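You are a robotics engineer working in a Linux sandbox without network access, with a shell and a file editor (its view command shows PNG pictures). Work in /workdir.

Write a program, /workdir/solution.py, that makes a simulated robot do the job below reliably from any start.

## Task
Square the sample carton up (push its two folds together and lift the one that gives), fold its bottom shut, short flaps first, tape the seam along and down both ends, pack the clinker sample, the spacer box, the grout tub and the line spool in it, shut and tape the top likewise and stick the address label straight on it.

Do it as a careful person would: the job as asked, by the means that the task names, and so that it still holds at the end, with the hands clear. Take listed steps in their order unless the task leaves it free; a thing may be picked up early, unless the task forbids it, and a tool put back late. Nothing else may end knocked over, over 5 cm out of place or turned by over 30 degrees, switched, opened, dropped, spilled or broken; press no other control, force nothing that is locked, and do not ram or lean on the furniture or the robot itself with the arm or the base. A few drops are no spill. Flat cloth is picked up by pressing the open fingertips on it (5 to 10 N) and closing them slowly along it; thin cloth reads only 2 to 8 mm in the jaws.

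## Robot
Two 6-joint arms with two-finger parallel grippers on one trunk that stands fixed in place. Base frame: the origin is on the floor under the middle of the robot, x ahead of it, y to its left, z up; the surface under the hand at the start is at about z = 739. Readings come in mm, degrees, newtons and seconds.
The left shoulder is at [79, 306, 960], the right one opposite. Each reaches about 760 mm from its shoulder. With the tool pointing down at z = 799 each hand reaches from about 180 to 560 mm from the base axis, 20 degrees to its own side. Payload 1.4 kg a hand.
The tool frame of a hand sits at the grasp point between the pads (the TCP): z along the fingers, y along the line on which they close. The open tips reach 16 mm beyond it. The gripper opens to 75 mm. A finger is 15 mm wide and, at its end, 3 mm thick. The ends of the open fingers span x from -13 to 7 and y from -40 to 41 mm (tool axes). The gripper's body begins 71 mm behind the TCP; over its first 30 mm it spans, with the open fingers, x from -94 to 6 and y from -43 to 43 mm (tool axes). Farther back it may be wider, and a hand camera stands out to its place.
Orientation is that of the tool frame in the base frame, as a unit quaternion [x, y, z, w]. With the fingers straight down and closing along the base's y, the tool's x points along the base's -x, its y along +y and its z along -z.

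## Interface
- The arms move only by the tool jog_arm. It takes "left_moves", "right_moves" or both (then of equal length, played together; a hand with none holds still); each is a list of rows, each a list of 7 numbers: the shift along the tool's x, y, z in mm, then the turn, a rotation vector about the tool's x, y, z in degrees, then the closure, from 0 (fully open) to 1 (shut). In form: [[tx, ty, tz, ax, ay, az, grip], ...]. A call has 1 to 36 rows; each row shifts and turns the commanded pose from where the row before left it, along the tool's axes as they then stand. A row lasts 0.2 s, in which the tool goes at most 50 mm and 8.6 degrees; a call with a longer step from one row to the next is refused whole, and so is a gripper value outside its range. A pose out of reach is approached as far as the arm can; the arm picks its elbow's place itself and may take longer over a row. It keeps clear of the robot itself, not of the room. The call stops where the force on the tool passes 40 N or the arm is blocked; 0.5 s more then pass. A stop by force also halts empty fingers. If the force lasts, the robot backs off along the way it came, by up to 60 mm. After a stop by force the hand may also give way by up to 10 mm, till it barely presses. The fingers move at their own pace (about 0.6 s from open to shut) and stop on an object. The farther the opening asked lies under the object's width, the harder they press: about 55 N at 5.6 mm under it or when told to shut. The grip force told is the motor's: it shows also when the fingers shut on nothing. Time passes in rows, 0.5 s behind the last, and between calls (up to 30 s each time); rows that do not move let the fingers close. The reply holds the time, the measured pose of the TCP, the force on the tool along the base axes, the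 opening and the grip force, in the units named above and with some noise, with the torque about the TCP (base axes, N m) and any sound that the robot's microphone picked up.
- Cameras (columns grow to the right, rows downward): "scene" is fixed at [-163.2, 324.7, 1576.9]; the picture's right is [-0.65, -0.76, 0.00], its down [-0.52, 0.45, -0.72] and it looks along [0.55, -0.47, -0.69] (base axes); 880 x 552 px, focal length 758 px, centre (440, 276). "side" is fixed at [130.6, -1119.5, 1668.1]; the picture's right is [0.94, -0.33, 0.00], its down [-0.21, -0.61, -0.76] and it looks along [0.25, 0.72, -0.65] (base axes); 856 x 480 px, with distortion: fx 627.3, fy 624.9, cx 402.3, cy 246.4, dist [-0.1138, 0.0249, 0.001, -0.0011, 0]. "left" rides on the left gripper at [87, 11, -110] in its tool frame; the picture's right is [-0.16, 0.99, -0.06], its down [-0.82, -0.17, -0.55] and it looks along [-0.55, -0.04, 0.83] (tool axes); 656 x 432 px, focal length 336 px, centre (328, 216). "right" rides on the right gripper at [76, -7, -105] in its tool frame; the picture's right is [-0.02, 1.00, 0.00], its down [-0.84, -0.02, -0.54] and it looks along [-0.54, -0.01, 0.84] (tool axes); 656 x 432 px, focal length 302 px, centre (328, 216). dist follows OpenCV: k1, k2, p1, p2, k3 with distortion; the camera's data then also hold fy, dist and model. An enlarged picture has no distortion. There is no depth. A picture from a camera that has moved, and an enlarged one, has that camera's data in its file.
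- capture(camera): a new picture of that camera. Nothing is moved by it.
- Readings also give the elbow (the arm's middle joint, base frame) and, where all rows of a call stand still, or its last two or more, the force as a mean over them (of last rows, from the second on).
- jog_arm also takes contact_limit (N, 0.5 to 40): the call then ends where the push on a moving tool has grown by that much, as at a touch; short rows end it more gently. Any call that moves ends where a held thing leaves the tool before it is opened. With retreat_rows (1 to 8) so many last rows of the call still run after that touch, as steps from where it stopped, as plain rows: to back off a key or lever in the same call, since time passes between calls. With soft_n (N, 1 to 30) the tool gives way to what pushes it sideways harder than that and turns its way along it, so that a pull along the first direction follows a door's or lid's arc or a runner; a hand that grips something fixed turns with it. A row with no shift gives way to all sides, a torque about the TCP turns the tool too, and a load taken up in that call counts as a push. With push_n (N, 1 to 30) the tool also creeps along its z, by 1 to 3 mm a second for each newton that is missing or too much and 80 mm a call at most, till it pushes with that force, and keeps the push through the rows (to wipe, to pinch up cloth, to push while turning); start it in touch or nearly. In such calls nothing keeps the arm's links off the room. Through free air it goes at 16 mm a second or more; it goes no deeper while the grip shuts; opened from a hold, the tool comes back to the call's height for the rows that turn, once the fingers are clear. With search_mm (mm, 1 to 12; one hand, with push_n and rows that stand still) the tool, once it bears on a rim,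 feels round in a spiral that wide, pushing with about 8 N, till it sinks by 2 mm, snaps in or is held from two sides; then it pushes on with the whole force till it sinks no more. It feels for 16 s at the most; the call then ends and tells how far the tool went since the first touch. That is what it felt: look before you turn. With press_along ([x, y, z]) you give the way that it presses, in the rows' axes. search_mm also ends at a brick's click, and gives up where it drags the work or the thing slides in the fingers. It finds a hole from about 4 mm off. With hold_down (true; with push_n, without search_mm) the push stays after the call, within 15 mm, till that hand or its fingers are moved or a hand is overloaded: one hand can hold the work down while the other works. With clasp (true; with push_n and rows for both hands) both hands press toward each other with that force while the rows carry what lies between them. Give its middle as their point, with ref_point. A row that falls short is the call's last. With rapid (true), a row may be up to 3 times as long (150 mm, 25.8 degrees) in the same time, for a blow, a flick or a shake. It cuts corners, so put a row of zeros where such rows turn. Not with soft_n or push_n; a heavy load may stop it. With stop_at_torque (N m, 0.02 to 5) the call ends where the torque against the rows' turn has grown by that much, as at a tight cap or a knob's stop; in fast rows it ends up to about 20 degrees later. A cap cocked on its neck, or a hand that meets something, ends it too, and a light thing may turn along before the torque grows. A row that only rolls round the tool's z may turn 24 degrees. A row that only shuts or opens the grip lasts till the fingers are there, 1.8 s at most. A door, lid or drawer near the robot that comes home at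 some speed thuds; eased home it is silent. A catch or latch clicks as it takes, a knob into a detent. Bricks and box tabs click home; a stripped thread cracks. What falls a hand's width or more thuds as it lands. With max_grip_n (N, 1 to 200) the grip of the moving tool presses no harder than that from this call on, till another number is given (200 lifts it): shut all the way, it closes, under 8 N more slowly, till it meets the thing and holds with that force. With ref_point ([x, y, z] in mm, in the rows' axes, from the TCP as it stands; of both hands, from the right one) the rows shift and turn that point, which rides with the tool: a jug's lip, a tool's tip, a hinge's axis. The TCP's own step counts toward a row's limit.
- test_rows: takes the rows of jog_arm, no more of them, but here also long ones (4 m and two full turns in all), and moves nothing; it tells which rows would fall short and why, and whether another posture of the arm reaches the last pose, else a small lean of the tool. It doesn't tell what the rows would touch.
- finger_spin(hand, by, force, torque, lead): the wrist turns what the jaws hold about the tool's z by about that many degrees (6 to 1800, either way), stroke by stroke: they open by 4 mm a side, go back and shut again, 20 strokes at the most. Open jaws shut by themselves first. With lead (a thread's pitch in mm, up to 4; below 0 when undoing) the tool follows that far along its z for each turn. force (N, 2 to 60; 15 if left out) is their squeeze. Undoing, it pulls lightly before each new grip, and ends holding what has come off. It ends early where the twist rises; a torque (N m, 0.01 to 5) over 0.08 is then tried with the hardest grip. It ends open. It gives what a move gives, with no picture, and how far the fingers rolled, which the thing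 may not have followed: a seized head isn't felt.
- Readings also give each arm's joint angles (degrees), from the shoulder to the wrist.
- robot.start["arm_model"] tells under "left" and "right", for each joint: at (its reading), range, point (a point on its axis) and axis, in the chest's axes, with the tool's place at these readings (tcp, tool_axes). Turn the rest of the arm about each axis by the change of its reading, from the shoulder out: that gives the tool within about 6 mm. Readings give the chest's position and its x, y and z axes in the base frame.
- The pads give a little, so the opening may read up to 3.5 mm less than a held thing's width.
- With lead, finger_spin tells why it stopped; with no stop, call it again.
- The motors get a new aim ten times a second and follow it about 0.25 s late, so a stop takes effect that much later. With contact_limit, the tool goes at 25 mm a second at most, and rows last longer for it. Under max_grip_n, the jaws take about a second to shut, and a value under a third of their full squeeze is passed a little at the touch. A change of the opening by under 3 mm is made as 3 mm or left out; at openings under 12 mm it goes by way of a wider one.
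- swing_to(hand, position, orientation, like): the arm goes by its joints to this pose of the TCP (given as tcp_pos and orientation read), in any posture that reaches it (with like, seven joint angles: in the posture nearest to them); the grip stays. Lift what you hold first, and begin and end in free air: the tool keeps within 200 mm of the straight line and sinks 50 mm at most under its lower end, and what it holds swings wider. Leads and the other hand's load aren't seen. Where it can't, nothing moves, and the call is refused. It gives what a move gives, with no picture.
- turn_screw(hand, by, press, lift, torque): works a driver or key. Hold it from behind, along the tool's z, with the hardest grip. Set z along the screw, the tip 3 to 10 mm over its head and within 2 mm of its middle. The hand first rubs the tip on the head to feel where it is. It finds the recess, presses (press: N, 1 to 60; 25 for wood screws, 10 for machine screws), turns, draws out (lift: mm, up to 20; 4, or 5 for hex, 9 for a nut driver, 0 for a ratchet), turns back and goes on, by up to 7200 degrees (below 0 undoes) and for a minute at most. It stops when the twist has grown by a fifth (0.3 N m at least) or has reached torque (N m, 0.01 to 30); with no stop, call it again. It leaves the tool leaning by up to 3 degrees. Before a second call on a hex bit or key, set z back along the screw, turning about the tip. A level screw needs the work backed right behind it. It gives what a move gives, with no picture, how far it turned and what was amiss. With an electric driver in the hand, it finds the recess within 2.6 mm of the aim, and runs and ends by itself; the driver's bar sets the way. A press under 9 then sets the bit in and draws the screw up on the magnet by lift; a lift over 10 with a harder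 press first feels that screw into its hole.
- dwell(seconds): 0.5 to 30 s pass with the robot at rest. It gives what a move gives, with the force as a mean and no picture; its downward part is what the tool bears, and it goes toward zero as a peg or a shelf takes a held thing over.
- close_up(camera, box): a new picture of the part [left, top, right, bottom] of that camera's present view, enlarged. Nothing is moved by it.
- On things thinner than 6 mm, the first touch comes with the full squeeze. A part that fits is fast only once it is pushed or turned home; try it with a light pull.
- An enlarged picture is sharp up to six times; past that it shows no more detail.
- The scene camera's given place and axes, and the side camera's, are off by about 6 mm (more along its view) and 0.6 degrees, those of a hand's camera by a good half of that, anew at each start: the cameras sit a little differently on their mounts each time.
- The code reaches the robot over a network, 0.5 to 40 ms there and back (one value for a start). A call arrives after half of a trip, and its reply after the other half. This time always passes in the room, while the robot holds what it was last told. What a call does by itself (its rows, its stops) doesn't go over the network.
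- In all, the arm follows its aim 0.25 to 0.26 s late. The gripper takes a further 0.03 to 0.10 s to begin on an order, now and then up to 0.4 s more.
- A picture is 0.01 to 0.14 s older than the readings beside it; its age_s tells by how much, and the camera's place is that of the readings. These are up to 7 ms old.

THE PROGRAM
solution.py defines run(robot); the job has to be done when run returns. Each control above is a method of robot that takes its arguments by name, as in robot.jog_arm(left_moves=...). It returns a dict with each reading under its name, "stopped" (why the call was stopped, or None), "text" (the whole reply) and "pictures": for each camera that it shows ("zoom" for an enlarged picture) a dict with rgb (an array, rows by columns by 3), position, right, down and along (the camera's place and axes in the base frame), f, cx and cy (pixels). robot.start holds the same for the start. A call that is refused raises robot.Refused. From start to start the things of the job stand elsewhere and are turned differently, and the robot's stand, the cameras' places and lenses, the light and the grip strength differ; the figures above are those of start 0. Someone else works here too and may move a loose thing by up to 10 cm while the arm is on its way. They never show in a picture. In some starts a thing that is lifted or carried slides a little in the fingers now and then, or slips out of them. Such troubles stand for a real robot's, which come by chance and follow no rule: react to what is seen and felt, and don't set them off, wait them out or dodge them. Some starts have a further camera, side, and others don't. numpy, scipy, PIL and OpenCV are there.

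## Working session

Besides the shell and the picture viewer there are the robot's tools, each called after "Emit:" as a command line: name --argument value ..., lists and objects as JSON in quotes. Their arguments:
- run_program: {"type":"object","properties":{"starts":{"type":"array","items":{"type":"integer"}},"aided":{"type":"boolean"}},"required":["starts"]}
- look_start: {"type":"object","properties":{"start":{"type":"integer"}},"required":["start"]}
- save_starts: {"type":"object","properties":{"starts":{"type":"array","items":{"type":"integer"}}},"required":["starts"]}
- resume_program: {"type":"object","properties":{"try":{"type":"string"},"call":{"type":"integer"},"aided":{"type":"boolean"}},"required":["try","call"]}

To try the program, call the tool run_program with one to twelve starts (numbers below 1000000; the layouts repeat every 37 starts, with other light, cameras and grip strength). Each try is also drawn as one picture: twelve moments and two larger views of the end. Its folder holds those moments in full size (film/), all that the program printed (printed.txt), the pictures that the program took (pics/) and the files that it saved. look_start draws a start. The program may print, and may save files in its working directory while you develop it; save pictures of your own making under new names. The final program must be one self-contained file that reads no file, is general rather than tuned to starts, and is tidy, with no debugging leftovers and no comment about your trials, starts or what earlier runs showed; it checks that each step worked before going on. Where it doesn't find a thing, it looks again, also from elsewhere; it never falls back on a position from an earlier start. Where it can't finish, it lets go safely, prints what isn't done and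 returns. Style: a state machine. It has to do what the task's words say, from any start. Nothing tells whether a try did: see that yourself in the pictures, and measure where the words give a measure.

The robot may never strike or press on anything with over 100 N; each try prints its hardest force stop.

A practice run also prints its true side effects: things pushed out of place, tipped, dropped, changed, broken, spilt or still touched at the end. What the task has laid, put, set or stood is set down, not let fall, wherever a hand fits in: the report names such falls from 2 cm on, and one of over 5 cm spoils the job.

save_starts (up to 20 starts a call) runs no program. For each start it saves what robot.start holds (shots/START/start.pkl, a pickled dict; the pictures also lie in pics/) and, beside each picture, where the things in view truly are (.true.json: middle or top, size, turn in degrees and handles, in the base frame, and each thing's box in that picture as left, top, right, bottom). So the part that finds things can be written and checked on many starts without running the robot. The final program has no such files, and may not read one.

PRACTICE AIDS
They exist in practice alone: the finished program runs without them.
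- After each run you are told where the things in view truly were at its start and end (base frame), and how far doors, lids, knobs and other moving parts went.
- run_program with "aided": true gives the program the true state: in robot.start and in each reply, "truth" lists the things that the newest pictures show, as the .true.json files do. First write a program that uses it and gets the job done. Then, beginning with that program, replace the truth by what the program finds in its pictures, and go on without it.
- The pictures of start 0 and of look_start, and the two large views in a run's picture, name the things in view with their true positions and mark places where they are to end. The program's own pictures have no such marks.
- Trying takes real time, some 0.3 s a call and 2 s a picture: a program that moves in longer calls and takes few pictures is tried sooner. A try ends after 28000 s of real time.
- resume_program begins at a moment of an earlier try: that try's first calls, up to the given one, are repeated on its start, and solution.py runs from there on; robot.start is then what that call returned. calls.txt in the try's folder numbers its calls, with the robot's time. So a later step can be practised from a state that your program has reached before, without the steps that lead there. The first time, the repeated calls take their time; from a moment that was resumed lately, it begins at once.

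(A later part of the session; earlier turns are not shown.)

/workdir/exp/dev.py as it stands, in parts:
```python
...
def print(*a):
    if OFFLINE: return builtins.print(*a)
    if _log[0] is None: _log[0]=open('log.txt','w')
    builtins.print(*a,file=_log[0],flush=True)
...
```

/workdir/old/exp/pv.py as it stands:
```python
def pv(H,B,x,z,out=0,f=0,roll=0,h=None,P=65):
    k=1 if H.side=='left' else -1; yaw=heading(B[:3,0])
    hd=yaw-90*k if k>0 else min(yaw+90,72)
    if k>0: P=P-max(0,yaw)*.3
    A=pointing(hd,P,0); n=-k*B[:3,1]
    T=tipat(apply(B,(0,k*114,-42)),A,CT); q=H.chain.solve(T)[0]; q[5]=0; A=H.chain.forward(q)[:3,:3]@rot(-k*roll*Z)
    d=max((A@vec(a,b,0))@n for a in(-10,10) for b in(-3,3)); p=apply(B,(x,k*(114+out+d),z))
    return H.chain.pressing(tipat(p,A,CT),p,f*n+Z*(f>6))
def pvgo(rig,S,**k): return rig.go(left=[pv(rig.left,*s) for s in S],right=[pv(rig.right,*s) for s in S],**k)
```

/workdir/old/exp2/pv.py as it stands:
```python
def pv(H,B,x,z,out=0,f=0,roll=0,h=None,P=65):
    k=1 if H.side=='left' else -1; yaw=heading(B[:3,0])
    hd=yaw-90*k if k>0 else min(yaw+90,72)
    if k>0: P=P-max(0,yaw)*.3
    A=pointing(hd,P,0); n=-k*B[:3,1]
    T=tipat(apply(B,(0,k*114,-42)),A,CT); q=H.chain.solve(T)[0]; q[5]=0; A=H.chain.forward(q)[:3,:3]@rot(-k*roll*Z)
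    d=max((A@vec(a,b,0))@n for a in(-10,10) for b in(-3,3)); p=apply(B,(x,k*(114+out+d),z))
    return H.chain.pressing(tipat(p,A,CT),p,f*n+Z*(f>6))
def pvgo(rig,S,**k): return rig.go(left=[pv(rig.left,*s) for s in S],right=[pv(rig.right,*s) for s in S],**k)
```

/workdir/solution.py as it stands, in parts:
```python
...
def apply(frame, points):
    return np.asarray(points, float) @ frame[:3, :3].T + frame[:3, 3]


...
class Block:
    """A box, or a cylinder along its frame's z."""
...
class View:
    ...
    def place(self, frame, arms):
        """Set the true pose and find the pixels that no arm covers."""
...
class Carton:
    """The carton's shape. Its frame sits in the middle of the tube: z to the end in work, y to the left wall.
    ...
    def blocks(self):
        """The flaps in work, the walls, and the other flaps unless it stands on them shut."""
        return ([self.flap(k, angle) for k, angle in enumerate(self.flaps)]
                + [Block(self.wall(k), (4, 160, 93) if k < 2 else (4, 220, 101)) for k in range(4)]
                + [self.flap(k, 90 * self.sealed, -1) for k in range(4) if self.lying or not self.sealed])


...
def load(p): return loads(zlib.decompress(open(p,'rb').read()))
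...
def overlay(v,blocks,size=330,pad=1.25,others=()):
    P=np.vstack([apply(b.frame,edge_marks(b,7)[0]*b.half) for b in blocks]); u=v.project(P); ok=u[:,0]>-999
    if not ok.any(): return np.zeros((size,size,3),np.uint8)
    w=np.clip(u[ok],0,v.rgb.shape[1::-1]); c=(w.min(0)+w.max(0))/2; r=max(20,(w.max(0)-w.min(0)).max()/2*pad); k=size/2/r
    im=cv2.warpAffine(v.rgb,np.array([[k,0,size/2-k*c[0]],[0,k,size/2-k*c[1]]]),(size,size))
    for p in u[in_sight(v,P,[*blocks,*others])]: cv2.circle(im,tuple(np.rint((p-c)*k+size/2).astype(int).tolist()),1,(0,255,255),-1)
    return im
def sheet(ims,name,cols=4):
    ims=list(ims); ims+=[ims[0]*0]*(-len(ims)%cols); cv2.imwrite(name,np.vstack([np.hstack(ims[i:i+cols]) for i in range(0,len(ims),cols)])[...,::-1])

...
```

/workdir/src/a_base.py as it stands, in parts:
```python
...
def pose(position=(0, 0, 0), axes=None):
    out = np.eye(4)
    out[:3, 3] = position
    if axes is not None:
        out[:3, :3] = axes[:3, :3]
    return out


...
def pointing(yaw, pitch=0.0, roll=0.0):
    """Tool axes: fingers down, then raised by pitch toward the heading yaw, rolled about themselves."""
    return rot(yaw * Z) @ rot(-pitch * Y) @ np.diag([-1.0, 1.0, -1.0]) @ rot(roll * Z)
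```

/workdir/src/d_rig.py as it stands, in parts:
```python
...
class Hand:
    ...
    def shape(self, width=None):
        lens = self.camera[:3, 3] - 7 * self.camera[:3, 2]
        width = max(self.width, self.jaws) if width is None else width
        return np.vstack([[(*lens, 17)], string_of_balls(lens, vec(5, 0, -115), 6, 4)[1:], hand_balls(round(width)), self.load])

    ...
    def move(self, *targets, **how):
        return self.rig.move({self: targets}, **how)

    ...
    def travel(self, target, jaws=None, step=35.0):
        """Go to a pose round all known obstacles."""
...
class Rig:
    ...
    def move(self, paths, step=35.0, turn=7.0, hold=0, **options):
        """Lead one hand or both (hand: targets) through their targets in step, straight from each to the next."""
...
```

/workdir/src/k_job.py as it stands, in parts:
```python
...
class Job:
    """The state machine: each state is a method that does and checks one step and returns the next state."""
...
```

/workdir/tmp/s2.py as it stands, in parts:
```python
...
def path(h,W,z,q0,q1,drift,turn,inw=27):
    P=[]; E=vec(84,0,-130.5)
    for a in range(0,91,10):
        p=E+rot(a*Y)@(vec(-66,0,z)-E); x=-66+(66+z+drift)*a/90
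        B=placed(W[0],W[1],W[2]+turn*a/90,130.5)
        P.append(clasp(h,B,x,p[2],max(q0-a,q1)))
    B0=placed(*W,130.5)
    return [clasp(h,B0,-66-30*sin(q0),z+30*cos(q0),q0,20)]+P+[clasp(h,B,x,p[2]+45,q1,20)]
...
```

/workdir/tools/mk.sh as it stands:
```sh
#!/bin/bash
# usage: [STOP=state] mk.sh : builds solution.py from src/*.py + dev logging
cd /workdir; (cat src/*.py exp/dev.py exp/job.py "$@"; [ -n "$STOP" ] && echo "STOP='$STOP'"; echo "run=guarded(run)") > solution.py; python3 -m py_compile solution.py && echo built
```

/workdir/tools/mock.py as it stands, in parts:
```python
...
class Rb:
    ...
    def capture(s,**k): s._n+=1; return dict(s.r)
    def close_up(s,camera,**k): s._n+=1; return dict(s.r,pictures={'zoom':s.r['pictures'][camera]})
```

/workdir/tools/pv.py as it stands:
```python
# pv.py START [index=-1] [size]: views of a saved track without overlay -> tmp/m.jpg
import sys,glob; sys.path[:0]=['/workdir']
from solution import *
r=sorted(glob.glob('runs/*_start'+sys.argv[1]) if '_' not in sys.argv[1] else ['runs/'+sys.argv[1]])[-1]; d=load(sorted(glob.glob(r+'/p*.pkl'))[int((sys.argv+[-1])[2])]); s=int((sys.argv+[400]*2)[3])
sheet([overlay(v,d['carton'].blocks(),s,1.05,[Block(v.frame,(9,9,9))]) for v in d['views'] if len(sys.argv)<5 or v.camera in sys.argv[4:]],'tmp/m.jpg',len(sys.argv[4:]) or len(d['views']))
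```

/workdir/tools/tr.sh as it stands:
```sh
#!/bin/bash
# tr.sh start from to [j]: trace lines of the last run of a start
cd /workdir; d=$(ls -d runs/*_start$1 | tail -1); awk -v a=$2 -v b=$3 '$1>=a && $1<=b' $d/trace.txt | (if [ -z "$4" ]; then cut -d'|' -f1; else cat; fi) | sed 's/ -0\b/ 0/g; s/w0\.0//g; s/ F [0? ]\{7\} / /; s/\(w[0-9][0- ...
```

```bash
cd /workdir && tools/tr.sh 13 1112 1140; echo; sed -n '/FOLD_LONG/,$p' runs/075_start23/log.txt; tools/tr.sh 23 340 386
```

```text
1113 tape<_run_code L(72 75 54)e(0 2 -6)f(1 -1 5) d(-4 -2 -2)(0 0 0) W91 F 90 90 90 90  
1115 tape<_run_code L(72 76 51)e(0 3 -9)f(-2 2 13) d(-4 -2 -2)(0 0 0) W91 F 90 90 90 90  
1117 tape<_run_code L(70 77 48)e(-2 4 -13)f(-2 3 19) d(-4 -2 -2)(0 0 0) W91 F 90 90 90 90  
1119 tape<_run_code R(21 188 218)e(1 2 -4)f(-1 0 2)w21 d(-4 -2 -2)(0 0 0) W91 F 90 90 90 90 rip, rip, rip, rip, rip 
1121 tape<_run_code R(22 251 189)e(2 1 -3)f(0 0 0)w21 d(-4 -2 -2)(0 0 0) W91 F 90 90 90 90 rip 
1123 tape<_run_code R(21 281 184)e(1 5 -8)f(0 -1 -5)w21 d(-4 -2 -2)(0 0 0) W91 F 90 90 90 90  
1126 tape<_run_code R(19 271 99)e(-1 -4 -5)f(0 3 -3)w21 d(-4 -2 -2)(0 0 0) W91 F 90 90 90 90 rip, snap, rip 
1129 tape<_run_code R(21 -60 308)e(1 2 0)f(-2 1 -4)w21 d(-4 -2 -2)(0 0 0) W91 F 90 90 90 90 snap 
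1131 tape<_run_code R(21 -88 310)e(1 2 0)f(-1 2 -4)w21 d(-4 -2 -2)(0 0 0) W91 F 90 90 90 90  
1133 tape<_run_code L(72 78 72)e(0 5 -18)f(-5 4 -4) d(1 2 6)(0 -6 -2) W91 F 90 90 90 90  
1135 travel<tape L(153 602 140)e(-3 -4 0)f(-2 0 -1) d(130 119 -2)(0 0 7) W91 F 90 90 90 90  
1137 travel<tape L(122 638 140)e(-2 -3 1)f(-1 -1 0) d(130 119 -2)(0 0 7) W91 F 90 90 90 90  
1139 travel<put R(-205 -290 92)e(1 2 0)f(0 1 -4)w21 d(129 119 -2)(0 0 7) W91  

328 FOLD_LONG
  339 iron d(1 0 1)(0 0 0) W88 F 105 99 -1 -0 L(82 76 104)f(0 1 1)w2.7 R(-7 63 36)f(0 0 4)w0.0 
  342 begun d(0 1 1)(0 0 0) W88 F 106 100 -1 31 L(53 76 94)f(1 -1 5)w2.7 R(-8 63 35)f(0 1 4)w0.0 
  349 back d(1 0 1)(0 0 0) W88 F 88 89 -1 76 L(28 75 59)f(0 -2 5)w2.7 R(18 -67 69)f(0 -1 6)w0.0 
  364 front d(-2 5 8)(1 6 -14) W92 F 90 90 35 90 L(-52 63 93)f(-4 6 14)w17.0 R(43 -56 49)f(2 3 7)w0.0 
  375 both d(-42 8 1)(1 2 -21) W90 F 89 88 71 63 L(-22 68 66)f(-2 1 4)w3.1 R(64 -58 80)f(0 2 11)w44.9 
  382 shut d(-35 18 1)(0 0 -27) W88 F 90 90 40 90 L(-33 116 75)f(0 0 0)w11.9 R(64 -63 55)f(0 0 24)w44.5 
  386 track (491 -193 31) W88 (90 90 90 90) q0.22 | true d(-35 18 1)(0 0 -27) W88 F 90 90 40 90
  TROUBLE the carton is not as expected
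  388 trouble  L(-33 116 75)f(0 0 0)w11.9 R(64 -63 55)f(0 0 24)w44.5 
fold_long>follow
340 fold_long<_run_code L(54 77 94)e(0 1 -2)f(1 -1 5)w2.7 d(0 1 1)(0 0 0) W88 F 106 100 -1 31  
343 fold_long<_run_code R(-5 -26 155)e(0 1 -2)f(-3 3 -2) d(0 1 1)(0 0 0) W88 F 81 88 -1 31  
345 fold_long<_run_code L(28 76 61)e(-1 0 -4)f(0 2 6)w2.7 d(0 0 1)(0 0 0) W88 F 88 89 -1 76  
347 fold_long<_run_code R(19 -67 70)e(-2 -1 -2)f(0 -1 6) d(1 0 1)(0 0 0) W88 F 88 89 -1 76  
350 grip<fold_long L(28 77 60)e(-1 1 -5)f(0 0 6)w12 d(1 0 1)(0 0 0) W88 F 88 89 -1 78  
352 fold_long<_run_code L(11 137 67)e(1 0 -2)f(0 -1 0)w12 d(1 0 1)(0 0 0) W88 F 88 89 -1 78  
354 fold_long<_run_code R(16 -67 51)e(-4 0 -6)f(0 -2 13) d(1 0 1)(0 0 0) W88 F 90 90 -1 90  
356 travel<reach L(-85 135 121)e(0 0 -2)f(0 -2 0)w39 d(1 1 1)(0 0 0) W88 F 90 90 -1 90  
358 reach<fold_long L(-83 76 104)e(1 0 0)f(1 2 -1)w39 d(1 1 1)(0 0 0) W88 F 90 90 -1 90  
360 grip<pinch L(-83 75 104)e(1 -1 0)f(0 0 0)w2.7 d(1 1 1)(0 0 0) W88 F 90 90 -2 90  
362 fold_long<_run_code L(-29 76 105)e(1 0 37)f(-1 6 14)w17 d(-2 5 8)(1 6 -14) W92 F 90 90 35 90  
365 fold_long<_run_code R(21 -65 97)e(0 1 -2)f(-1 2 -2) d(-41 8 6)(1 6 -20) W90 F 88 88 68 53  
367 fold_long<_run_code R(1 -66 99)e(2 1 0)f(2 -1 0)w45 d(-45 10 5)(1 4 -21) W90 F 88 88 70 53  
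369 settle<fold_long R(1 -65 99)e(2 1 0)f(0 0 0)w45 d(-45 10 5)(1 4 -21) W90 F 88 88 70 53  
371 settle<fold_long R(-1 -65 99)e(0 1 0)f(1 0 -1)w45 d(-46 10 5)(1 3 -21) W90 F 88 89 70 54  
373 fold_long<_run_code R(0 -69 78)e(1 -3 7)f(1 1 11)w44 d(-42 8 1)(1 2 -21) W90 F 89 88 71 63  
376 grip<fold_long L(-37 79 64)e(-7 3 -1)f(-1 0 6)w12 d(-41 7 1)(0 0 -22) W89 F 89 89 70 73  
378 fold_long<_run_code L(-11 137 76)e(-1 0 5)f(1 -1 -1)w11 d(-35 18 1)(0 0 -27) W88 F 90 90 40 90  
380 fold_long<_run_code R(-7 -66 56)e(-5 0 0)f(0 0 24)w44 d(-35 18 1)(0 0 -27) W88 F 90 90 40 90  
```

```bash
cd /workdir && grep -n -A22 'TAPE' runs/075_start13/log.txt | cut -d- -f2- | cut -c1-150 | sed 's/ F 90 90 90 90//' | grep -v 'find\|slip' | tail -42; ls runs/075_start13 | tail -12; ls runs/075_start13/pics | tail -14
```

```text
36:434 TAPE
  465 track (471 -214 29) W91 (90 90 90 91) q0.48 | true d(-2 -1 1)(0 0 0) W91
  478 stick d(-2 -1 1)(0 0 0) W91 L(0 62 49)f(0 2 21)w48.6 roller(2 -122 -1) lean -30 f(1 -7 -4) 
  483 begun (0 0)  L(0 62 49)f(1 1 19)w48.6 roller(1 -20 64) lean 0 f(0 -1 2) rip, rip, riprip, rip
  508 edge lag -4 -0.5 d(-1 -1 1)(0 0 -1) W91 L(73 78 51)f(0 1 19)w0.0 roller(-2 130 57) lean 58 f(-1 -1 -5) riprip, rip, rip, riprip, r
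  511 end lag 1 0.1  L(74 78 51)f(0 1 19)w0.0 roller(-6 120 -22) lean 60 f(0 2 -4) rip
  514 cut  L(74 78 51)f(0 -1 19)w0.0 roller(-5 122 -21) lean 42 f(1 5 -3) 
  517 cut  L(74 78 51)f(0 0 19)w0.0 roller(-2 126 -14) lean 35 f(0 5 -4) 
  520 cut  L(74 78 51)f(0 -1 18)w0.0 roller(-1 126 -8) lean 34 f(0 5 -2) 
  523 cut  L(74 78 51)f(0 0 19)w0.0 roller(0 125 -3) lean 32 f(0 4 -3) snap
  561 track (470 -215 29) W91 (90 90 90 91) q0.47 | true d(-1 0 1)(0 0 -1) W91
561 TIP_OVER
  578 clasp d(0 -2 2)(0 0 -1) W91 L(-82 77 46)f(0 6 0)w75.0 R(-83 -77 33)f(1 -7 -1)w75.0 
  581 roll d(8 -2 -47)(-1 90 1) W91 L(-88 77 26)f(-1 3 1)w75.0 R(-84 -77 22)f(-2 -7 2)w75.0 
  584 leave d(7 -1 -47)(-1 90 1) W91 L(-122 104 10)f(1 0 0)w75.0 R(-117 -102 -5)f(0 0 0)w75.0 
  594 track (478 -216 31) W91 (-2 3 1 2) q0.47 | true d(-1 2 -1)(0 0 0) W91 F -0 0 1 1
594 STAND
  607 light d(-1 3 -3)(1 0 0) W91 F -0 0 1 -10 R(89 -36 94)f(1 0 0)w6.0 
  627 track (469 -221 27) W91 (-1 -1 2 0) q0.52 | true d(1 0 -2)(0 0 1) W91 F -0 0 1 1
627 PACK
-
93:1047 TAPE
  1082 track (467 -219 29) W90 (90 90 92 91) q0.40 | true d(-4 -2 -2)(0 0 0) W91
  1095 stick d(-4 -2 -2)(0 0 0) W91 L(-3 67 50)f(0 3 23)w48.6 roller(4 -122 2) lean -30 f(0 -7 -4) rip
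  1100 begun (1 0)  L(-3 67 50)f(-1 1 21)w48.6 roller(3 -19 63) lean 0 f(0 0 0) rip, riprip, rip
  1125 edge lag -9 -0.9  L(74 79 51)f(-1 1 21)w0.0 roller(5 136 57) lean 57 f(0 -1 -5) rip, rip, rip, rip, riprip
  1128 end lag -1 -0.1  L(74 79 51)f(0 0 19)w0.0 roller(-2 121 -20) lean 60 f(0 3 -3) rip, snap, rip
  1162 track (467 -219 29) W90 (90 90 92 91) q0.23 | true d(130 119 -2)(0 0 7) W91
  TROUBLE the carton is not as expected
  1164 trouble d(130 119 -2)(0 0 7) W91 snap
tape>inspect>follow
p20.pkl
p20_track.png
p21.pkl
p21_track.png
p22_slip.png
p23.pkl
p23_track.png
p24_trouble.png
pics
printed.txt
solution.py
trace.txt
927_zoom.json
927_zoom.png
955_scene.json
955_scene.png
964_left.json
964_left.png
965_right.json
965_right.png
966_zoom.json
966_zoom.png
967_zoom.json
967_zoom.png
994_scene.json
994_scene.png
```

```bash
cd /workdir && ls runs/075_start13/pics | grep -E '^11[2-6].*png' | tr '\n' ' '; python3 tools/pv.py 13 23 420 left right scene side
```

```text
1122_left.png 1123_right.png 1124_zoom.png 1125_zoom.png 1126_left.png 1127_right.png 1128_zoom.png 1129_zoom.png 1139_scene.png 1144_scene.png 114_right.png 1169_scene.png Traceback (most recent call last):
  File "/workdir/tools/pv.py", line 4, in <module>
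    r=sorted(glob.glob('runs/*_start'+sys.argv[1]) if '_' not in sys.argv[1] else ['runs/'+sys.argv[1]])[-1]; d=load(sorted(glob.glob(r+'/p*.pkl'))[int((sys.argv+[-1])[2])]); s=int((sys.argv+[400]*2)[3])
                                                                                                                     ~~~~~~~~~~~~~~~~~~~~~~~~~~~~~~^^^^^^^^^^^^^^^^^^^^^^^^^
IndexError: list index out of range
```

View /workdir/tmp/m.jpg

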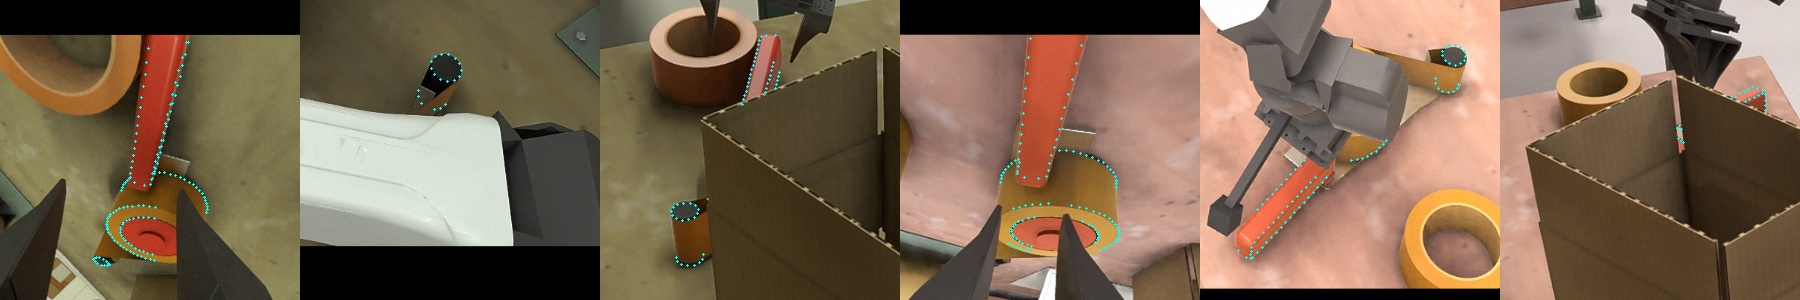

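```bash
cd /workdir && cat tools/pv.py; python3 tools/pv.py 13 -1 450
```

```text
# pv.py START [index=-1] [size]: views of a saved track without overlay -> tmp/m.jpg
import sys,glob; sys.path[:0]=['/workdir']
from solution import *
r=sorted(glob.glob('runs/*_start'+sys.argv[1]) if '_' not in sys.argv[1] else ['runs/'+sys.argv[1]])[-1]; d=load(sorted(glob.glob(r+'/p*.pkl'))[int((sys.argv+[-1])[2])]); s=int((sys.argv+[400]*2)[3])
sheet([overlay(v,d['carton'].blocks(),s,1.05,[Block(v.frame,(9,9,9))]) for v in d['views'] if len(sys.argv)<5 or v.camera in sys.argv[4:]],'tmp/m.jpg',len(sys.argv[4:]) or len(d['views']))
```

View /workdir/tmp/m.jpg

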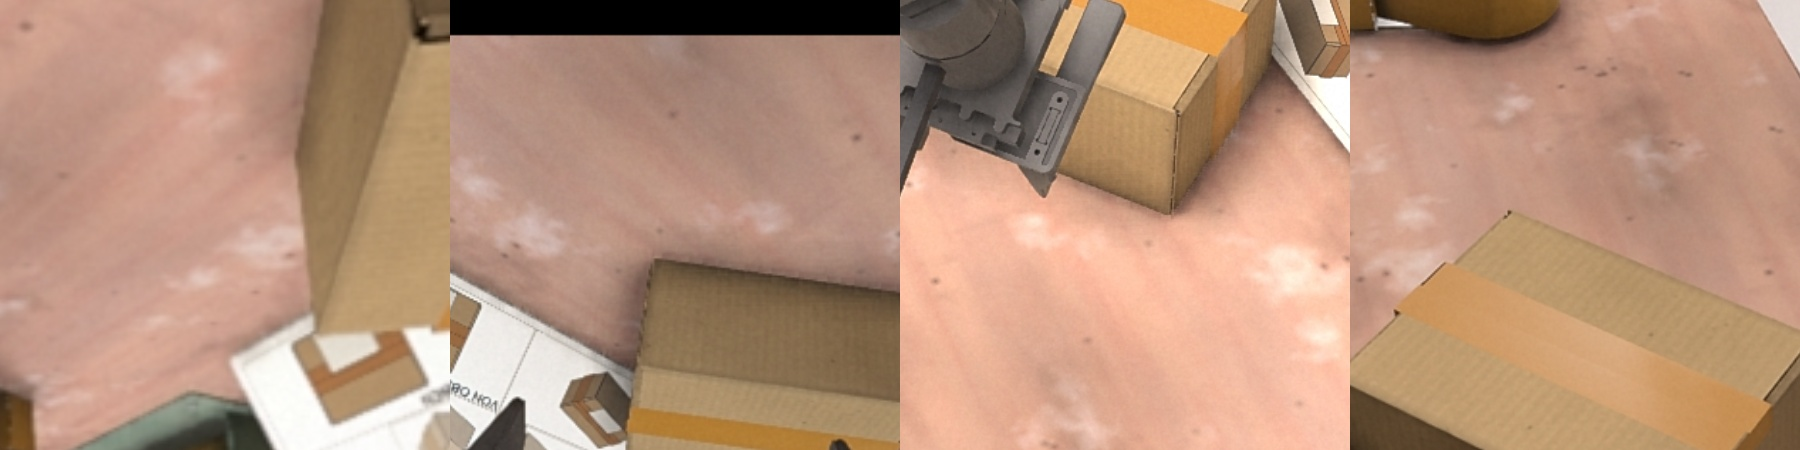

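```bash
cd /workdir && cat > tmp/v.py <<'E'
import sys,glob; sys.path[:0]=['/workdir']
from solution import *
d=load('runs/075_start13/p23.pkl')
c=d['carton']; p=apply(c.frame,(130,119,0)); c2=Carton(p[0],p[1],c.place[2]+7,False,True,90,[90]*4)
sheet([overlay(v,c2.blocks(),450,1.25,[Block(v.frame,(9,9,9))]) for v in d['views']],'tmp/m.jpg',4)
E
python3 tmp/v.py; ls runs/075_start13/film | head -20; ls runs/075_start13/*.* | grep -v '/p[0-9]'
```

```text
00_0s.png
01_99s.png
02_228s.png
03_410s.png
04_583s.png
05_626s.png
06_755s.png
07_1053s.png
08_1140s.png
09_1178s.png
10_1253s.png
11_1348s.png
runs/075_start13/calls.txt
runs/075_start13/f03.pkl
runs/075_start13/film.png
runs/075_start13/log.txt
runs/075_start13/printed.txt
runs/075_start13/solution.py
runs/075_start13/trace.txt
```

View /workdir/tmp/m.jpg

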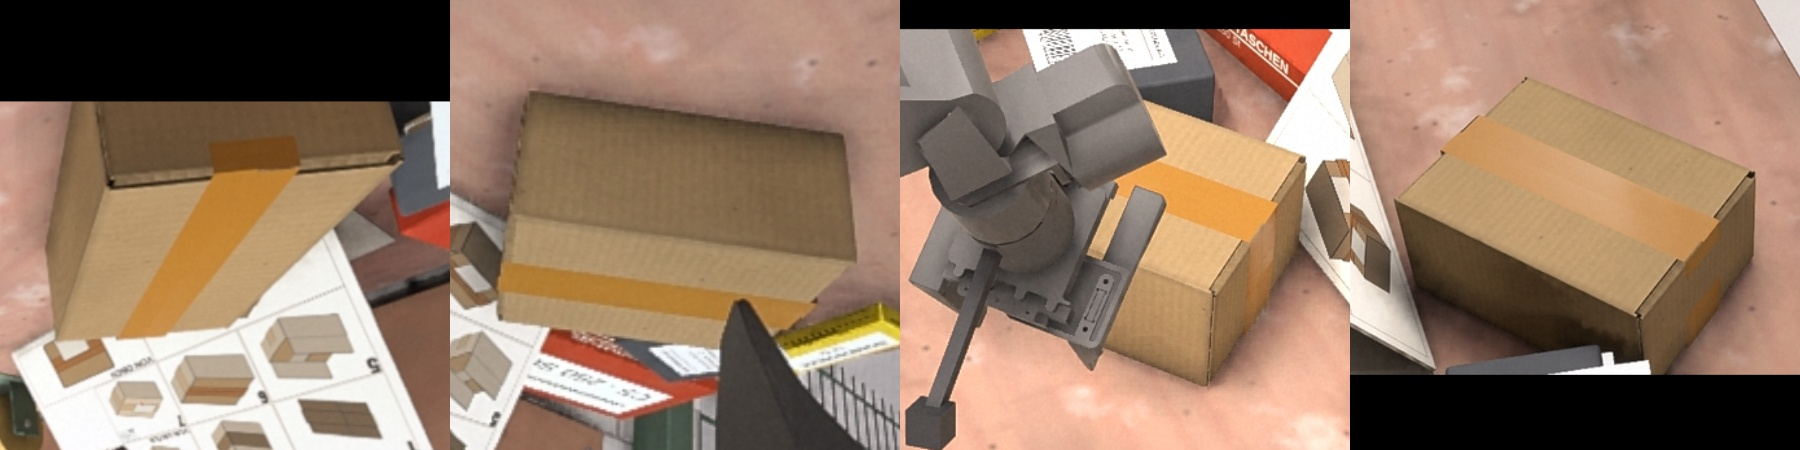

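```bash
cd /workdir && cat > exp/sheet.py <<'E'

def run(robot):
    job=Job(robot); rig=job.rig
    h=rig.right
    rig.things = {"unseen": [Block(pose((600, 0, -39)), (900, 2000, 340)), Block(pose((820, 0, 111)), (400, 2000, 500))]}
    h.travel(pose((420,-150,300),pointing(10,45)),75); h.move(h.aim)
    p=robot.capture(camera='right')['pictures']['right']; cv2.imwrite('a.png',p['rgb'][::-1,::-1,::-1])
    g=p['rgb'].min(2); n,l,s,c=cv2.connectedComponentsWithStats(cv2.morphologyEx(np.uint8(g>0.85*np.percentile(g,99)),cv2.MORPH_OPEN,np.ones((3,3)))); k=1+s[1:,4].argmax(); x,y,w,hh=map(int,s[k,:4])
    p=robot.close_up(camera='right',box=[x,y,x+w,y+hh])['pictures']['zoom']; cv2.imwrite('b.png',p['rgb'][::-1,::-1,::-1])
E
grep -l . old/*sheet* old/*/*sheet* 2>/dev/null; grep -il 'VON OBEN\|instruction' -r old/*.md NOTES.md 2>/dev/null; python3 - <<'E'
import json
for t in json.load(open('/workdir/shots/13/pics/000_scene.true.json')) if isinstance(json.load(open('/workdir/shots/13/pics/000_scene.true.json')),list) else json.load(open('/workdir/shots/13/pics/000_scene.true.json'))['things']: print(t['name'],end='; ')
E
tools/mk.sh exp/sheet.py
```

```text
sample carton; clinker sample; sample carton inside; spacer box; grout tub; line spool; address label; sample carton left bottom flap; sample carton front bottom flap; sample carton left wall; sample carton back bottom flap; sample carton back wall; sample carton right bottom flap; sample carton left top flap; sample carton right wall; sample carton front top flap; built
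```

Emit:
run_program --starts '[13]'

```text
start 13: the program ran to its end; ended at 3 s after 2 calls; force stops 0; side effects: none; picture: runs/076_start13/film.png
truly, at the start (base frame, mm): sample carton middle [433.0, -211.0, 735.0], turned -91.0 degrees; clinker sample middle [396.0, 40.0, 746.0], turned 93.0 degrees; sample carton inside top [388.0, -210.0, 817.0], turned -91.0 degrees; spacer box middle [555.0, 14.0, 752.0], turned 4.0 degrees; grout tub middle [470.0, 186.0, 751.0], turned -150.0 degrees; line spool middle [346.0, 216.0, 753.0], turned -103.0 degrees; address label middle [588.0, 133.0, 809.0], turned -103.0 degrees; sample carton left bottom flap middle [346.0, -179.0, 742.0], turned to 0.0 degrees (shut 90.0, open 0.0); sample carton front bottom flap middle [341.0, -209.0, 735.0], turned to 0.0 degrees (shut 90.0, open 0.0); sample carton left wall middle [433.0, -181.0, 742.0], turned to 2.0 degrees (shut 90.0, open 0.0); sample carton back bottom flap middle [338.0, -369.0, 745.0], turned to 0.0 degrees (shut 90.0, open 0.0); sample carton back wall middle [429.0, -371.0, 745.0], turned to 178.0 degrees (shut 90.0, open 0.0); sample carton right bottom flap middle [341.0, -399.0, 738.0], turned to -0.0 degrees (shut 90.0, open 0.0); sample carton left top flap middle [521.0, -183.0, 742.0], turned to 0.0 degrees (shut 90.0, open 0.0); sample carton right wall middle [428.0, -402.0, 738.0], turned to 2.0 degrees (shut 90.0, open 0.0); sample carton front top flap middle [524.0, -213.0, 735.0], turned to 0.0 degrees (shut 90.0, open 0.0)
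truly, at the end (base frame, mm): sample carton middle [433.0, -211.0, 735.0], turned -91.0 degrees; clinker sample middle [396.0, 40.0, 746.0], turned 93.0 degrees; sample carton inside top [388.0, -210.0, 817.0], turned -91.0 degrees; spacer box middle [555.0, 14.0, 752.0], turned 4.0 degrees; grout tub middle [470.0, 186.0, 751.0], turned -150.0 degrees; line spool middle [346.0, 216.0, 753.0], turned -103.0 degrees; address label middle [588.0, 133.0, 809.0], turned -103.0 degrees; sample carton left wall middle [433.0, -181.0, 742.0], turned to 2.0 degrees (shut 90.0, open 0.0); sample carton left bottom flap middle [346.0, -179.0, 742.0], turned to 0.0 degrees (shut 90.0, open 0.0); sample carton left top flap middle [521.0, -183.0, 742.0], turned to 0.0 degrees (shut 90.0, open 0.0); sample carton front bottom flap middle [341.0, -209.0, 735.0], turned to 0.0 degrees (shut 90.0, open 0.0); sample carton front top flap middle [524.0, -213.0, 735.0], turned to 0.0 degrees (shut 90.0, open 0.0); sample carton back wall middle [429.0, -371.0, 745.0], turned to 178.0 degrees (shut 90.0, open 0.0); sample carton back bottom flap middle [338.0, -369.0, 745.0], turned to 0.0 degrees (shut 90.0, open 0.0); sample carton back top flap middle [520.0, -373.0, 745.0], turned to 0.0 degrees (shut 90.0, open 0.0); sample carton right wall middle [428.0, -402.0, 738.0], turned to 2.0 degrees (shut 90.0, open 0.0)
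truly, parts that move: sample carton left bottom flap turns from 90 (shut) to 0 (open) degrees: 0 at the start, 0 to 0 on the way, 0 at the end; sample carton front bottom flap turns from 90 (shut) to 0 (open) degrees: 0 at the start, 0 to 0 on the way, 0 at the end; sample carton left wall turns from 90 (shut) to 0 (open) degrees: 2 at the start, 2 to 2 on the way, 2 at the end; sample carton back bottom flap turns from 90 (shut) to 0 (open) degrees: 0 at the start, 0 to 0 on the way, 0 at the end; sample carton back wall turns from 90 (shut) to 0 (open) degrees: 178 at the start, 178 to 178 on the way, 178 at the end; sample carton right bottom flap turns from 90 (shut) to 0 (open) degrees: -0 at the start, -0 to -0 on the way, -0 at the end; sample carton left top flap turns from 90 (shut) to 0 (open) degrees: 0 at the start, 0 to 0 on the way, 0 at the end; sample carton right wall turns from 90 (shut) to 0 (open) degrees: 2 at the start, 2 to 2 on the way, 2 at the end
```

```bash
cd /workdir && cat runs/076_start13/log.txt; ls runs/076_start13; python3 -c "
import cv2,numpy as np
a=cv2.imread('runs/076_start13/a.png'); b=cv2.imread('runs/076_start13/b.png'); print(a.shape,b.shape)
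b=cv2.resize(b,(b.shape[1]*500//b.shape[0],500)); cv2.imwrite('tmp/m.jpg',b)"
```

```text
    self.jog({hand: part[first:first + 36] for hand, part in rows.items()}, options)
    ~~~~~~~~^^^^^^^^^^^^^^^^^^^^^^^^^^^^^^^^^^^^^^^^^^^^^^^^^^^^^^^^^^^^^^^^^^^^^^^^
  File "solution.py", line 2180, in <lambda>
    old=getattr(cls,name); new=functools.wraps(old)(lambda *a,**k:f(old,*a,**k)); setattr(cls,name,new)
                                                                  ~^^^^^^^^^^^^
  File "solution.py", line 2234, in _
    s=''; T={t['name']:t for t in self.last}; c=JOB.scene.carton; B=np.eye(4)
                                                ^^^
NameError: name 'JOB' is not defined. Did you mean: 'Job'?

calls.txt
film
film.png
log.txt
pics
printed.txt
solution.py
trace.txt[ WARN:0@0.007] global loadsave.cpp:275 findDecoder imread_('runs/076_start13/a.png'): can't open/read file: check file path/integrity
[ WARN:0@0.007] global loadsave.cpp:275 findDecoder imread_('runs/076_start13/b.png'): can't open/read file: check file path/integrity
Traceback (most recent call last):
  File "<string>", line 3, in <module>
    a=cv2.imread('runs/076_start13/a.png'); b=cv2.imread('runs/076_start13/b.png'); print(a.shape,b.shape)
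                                                                                          ^^^^^^^
AttributeError: 'NoneType' object has no attribute 'shape'
```

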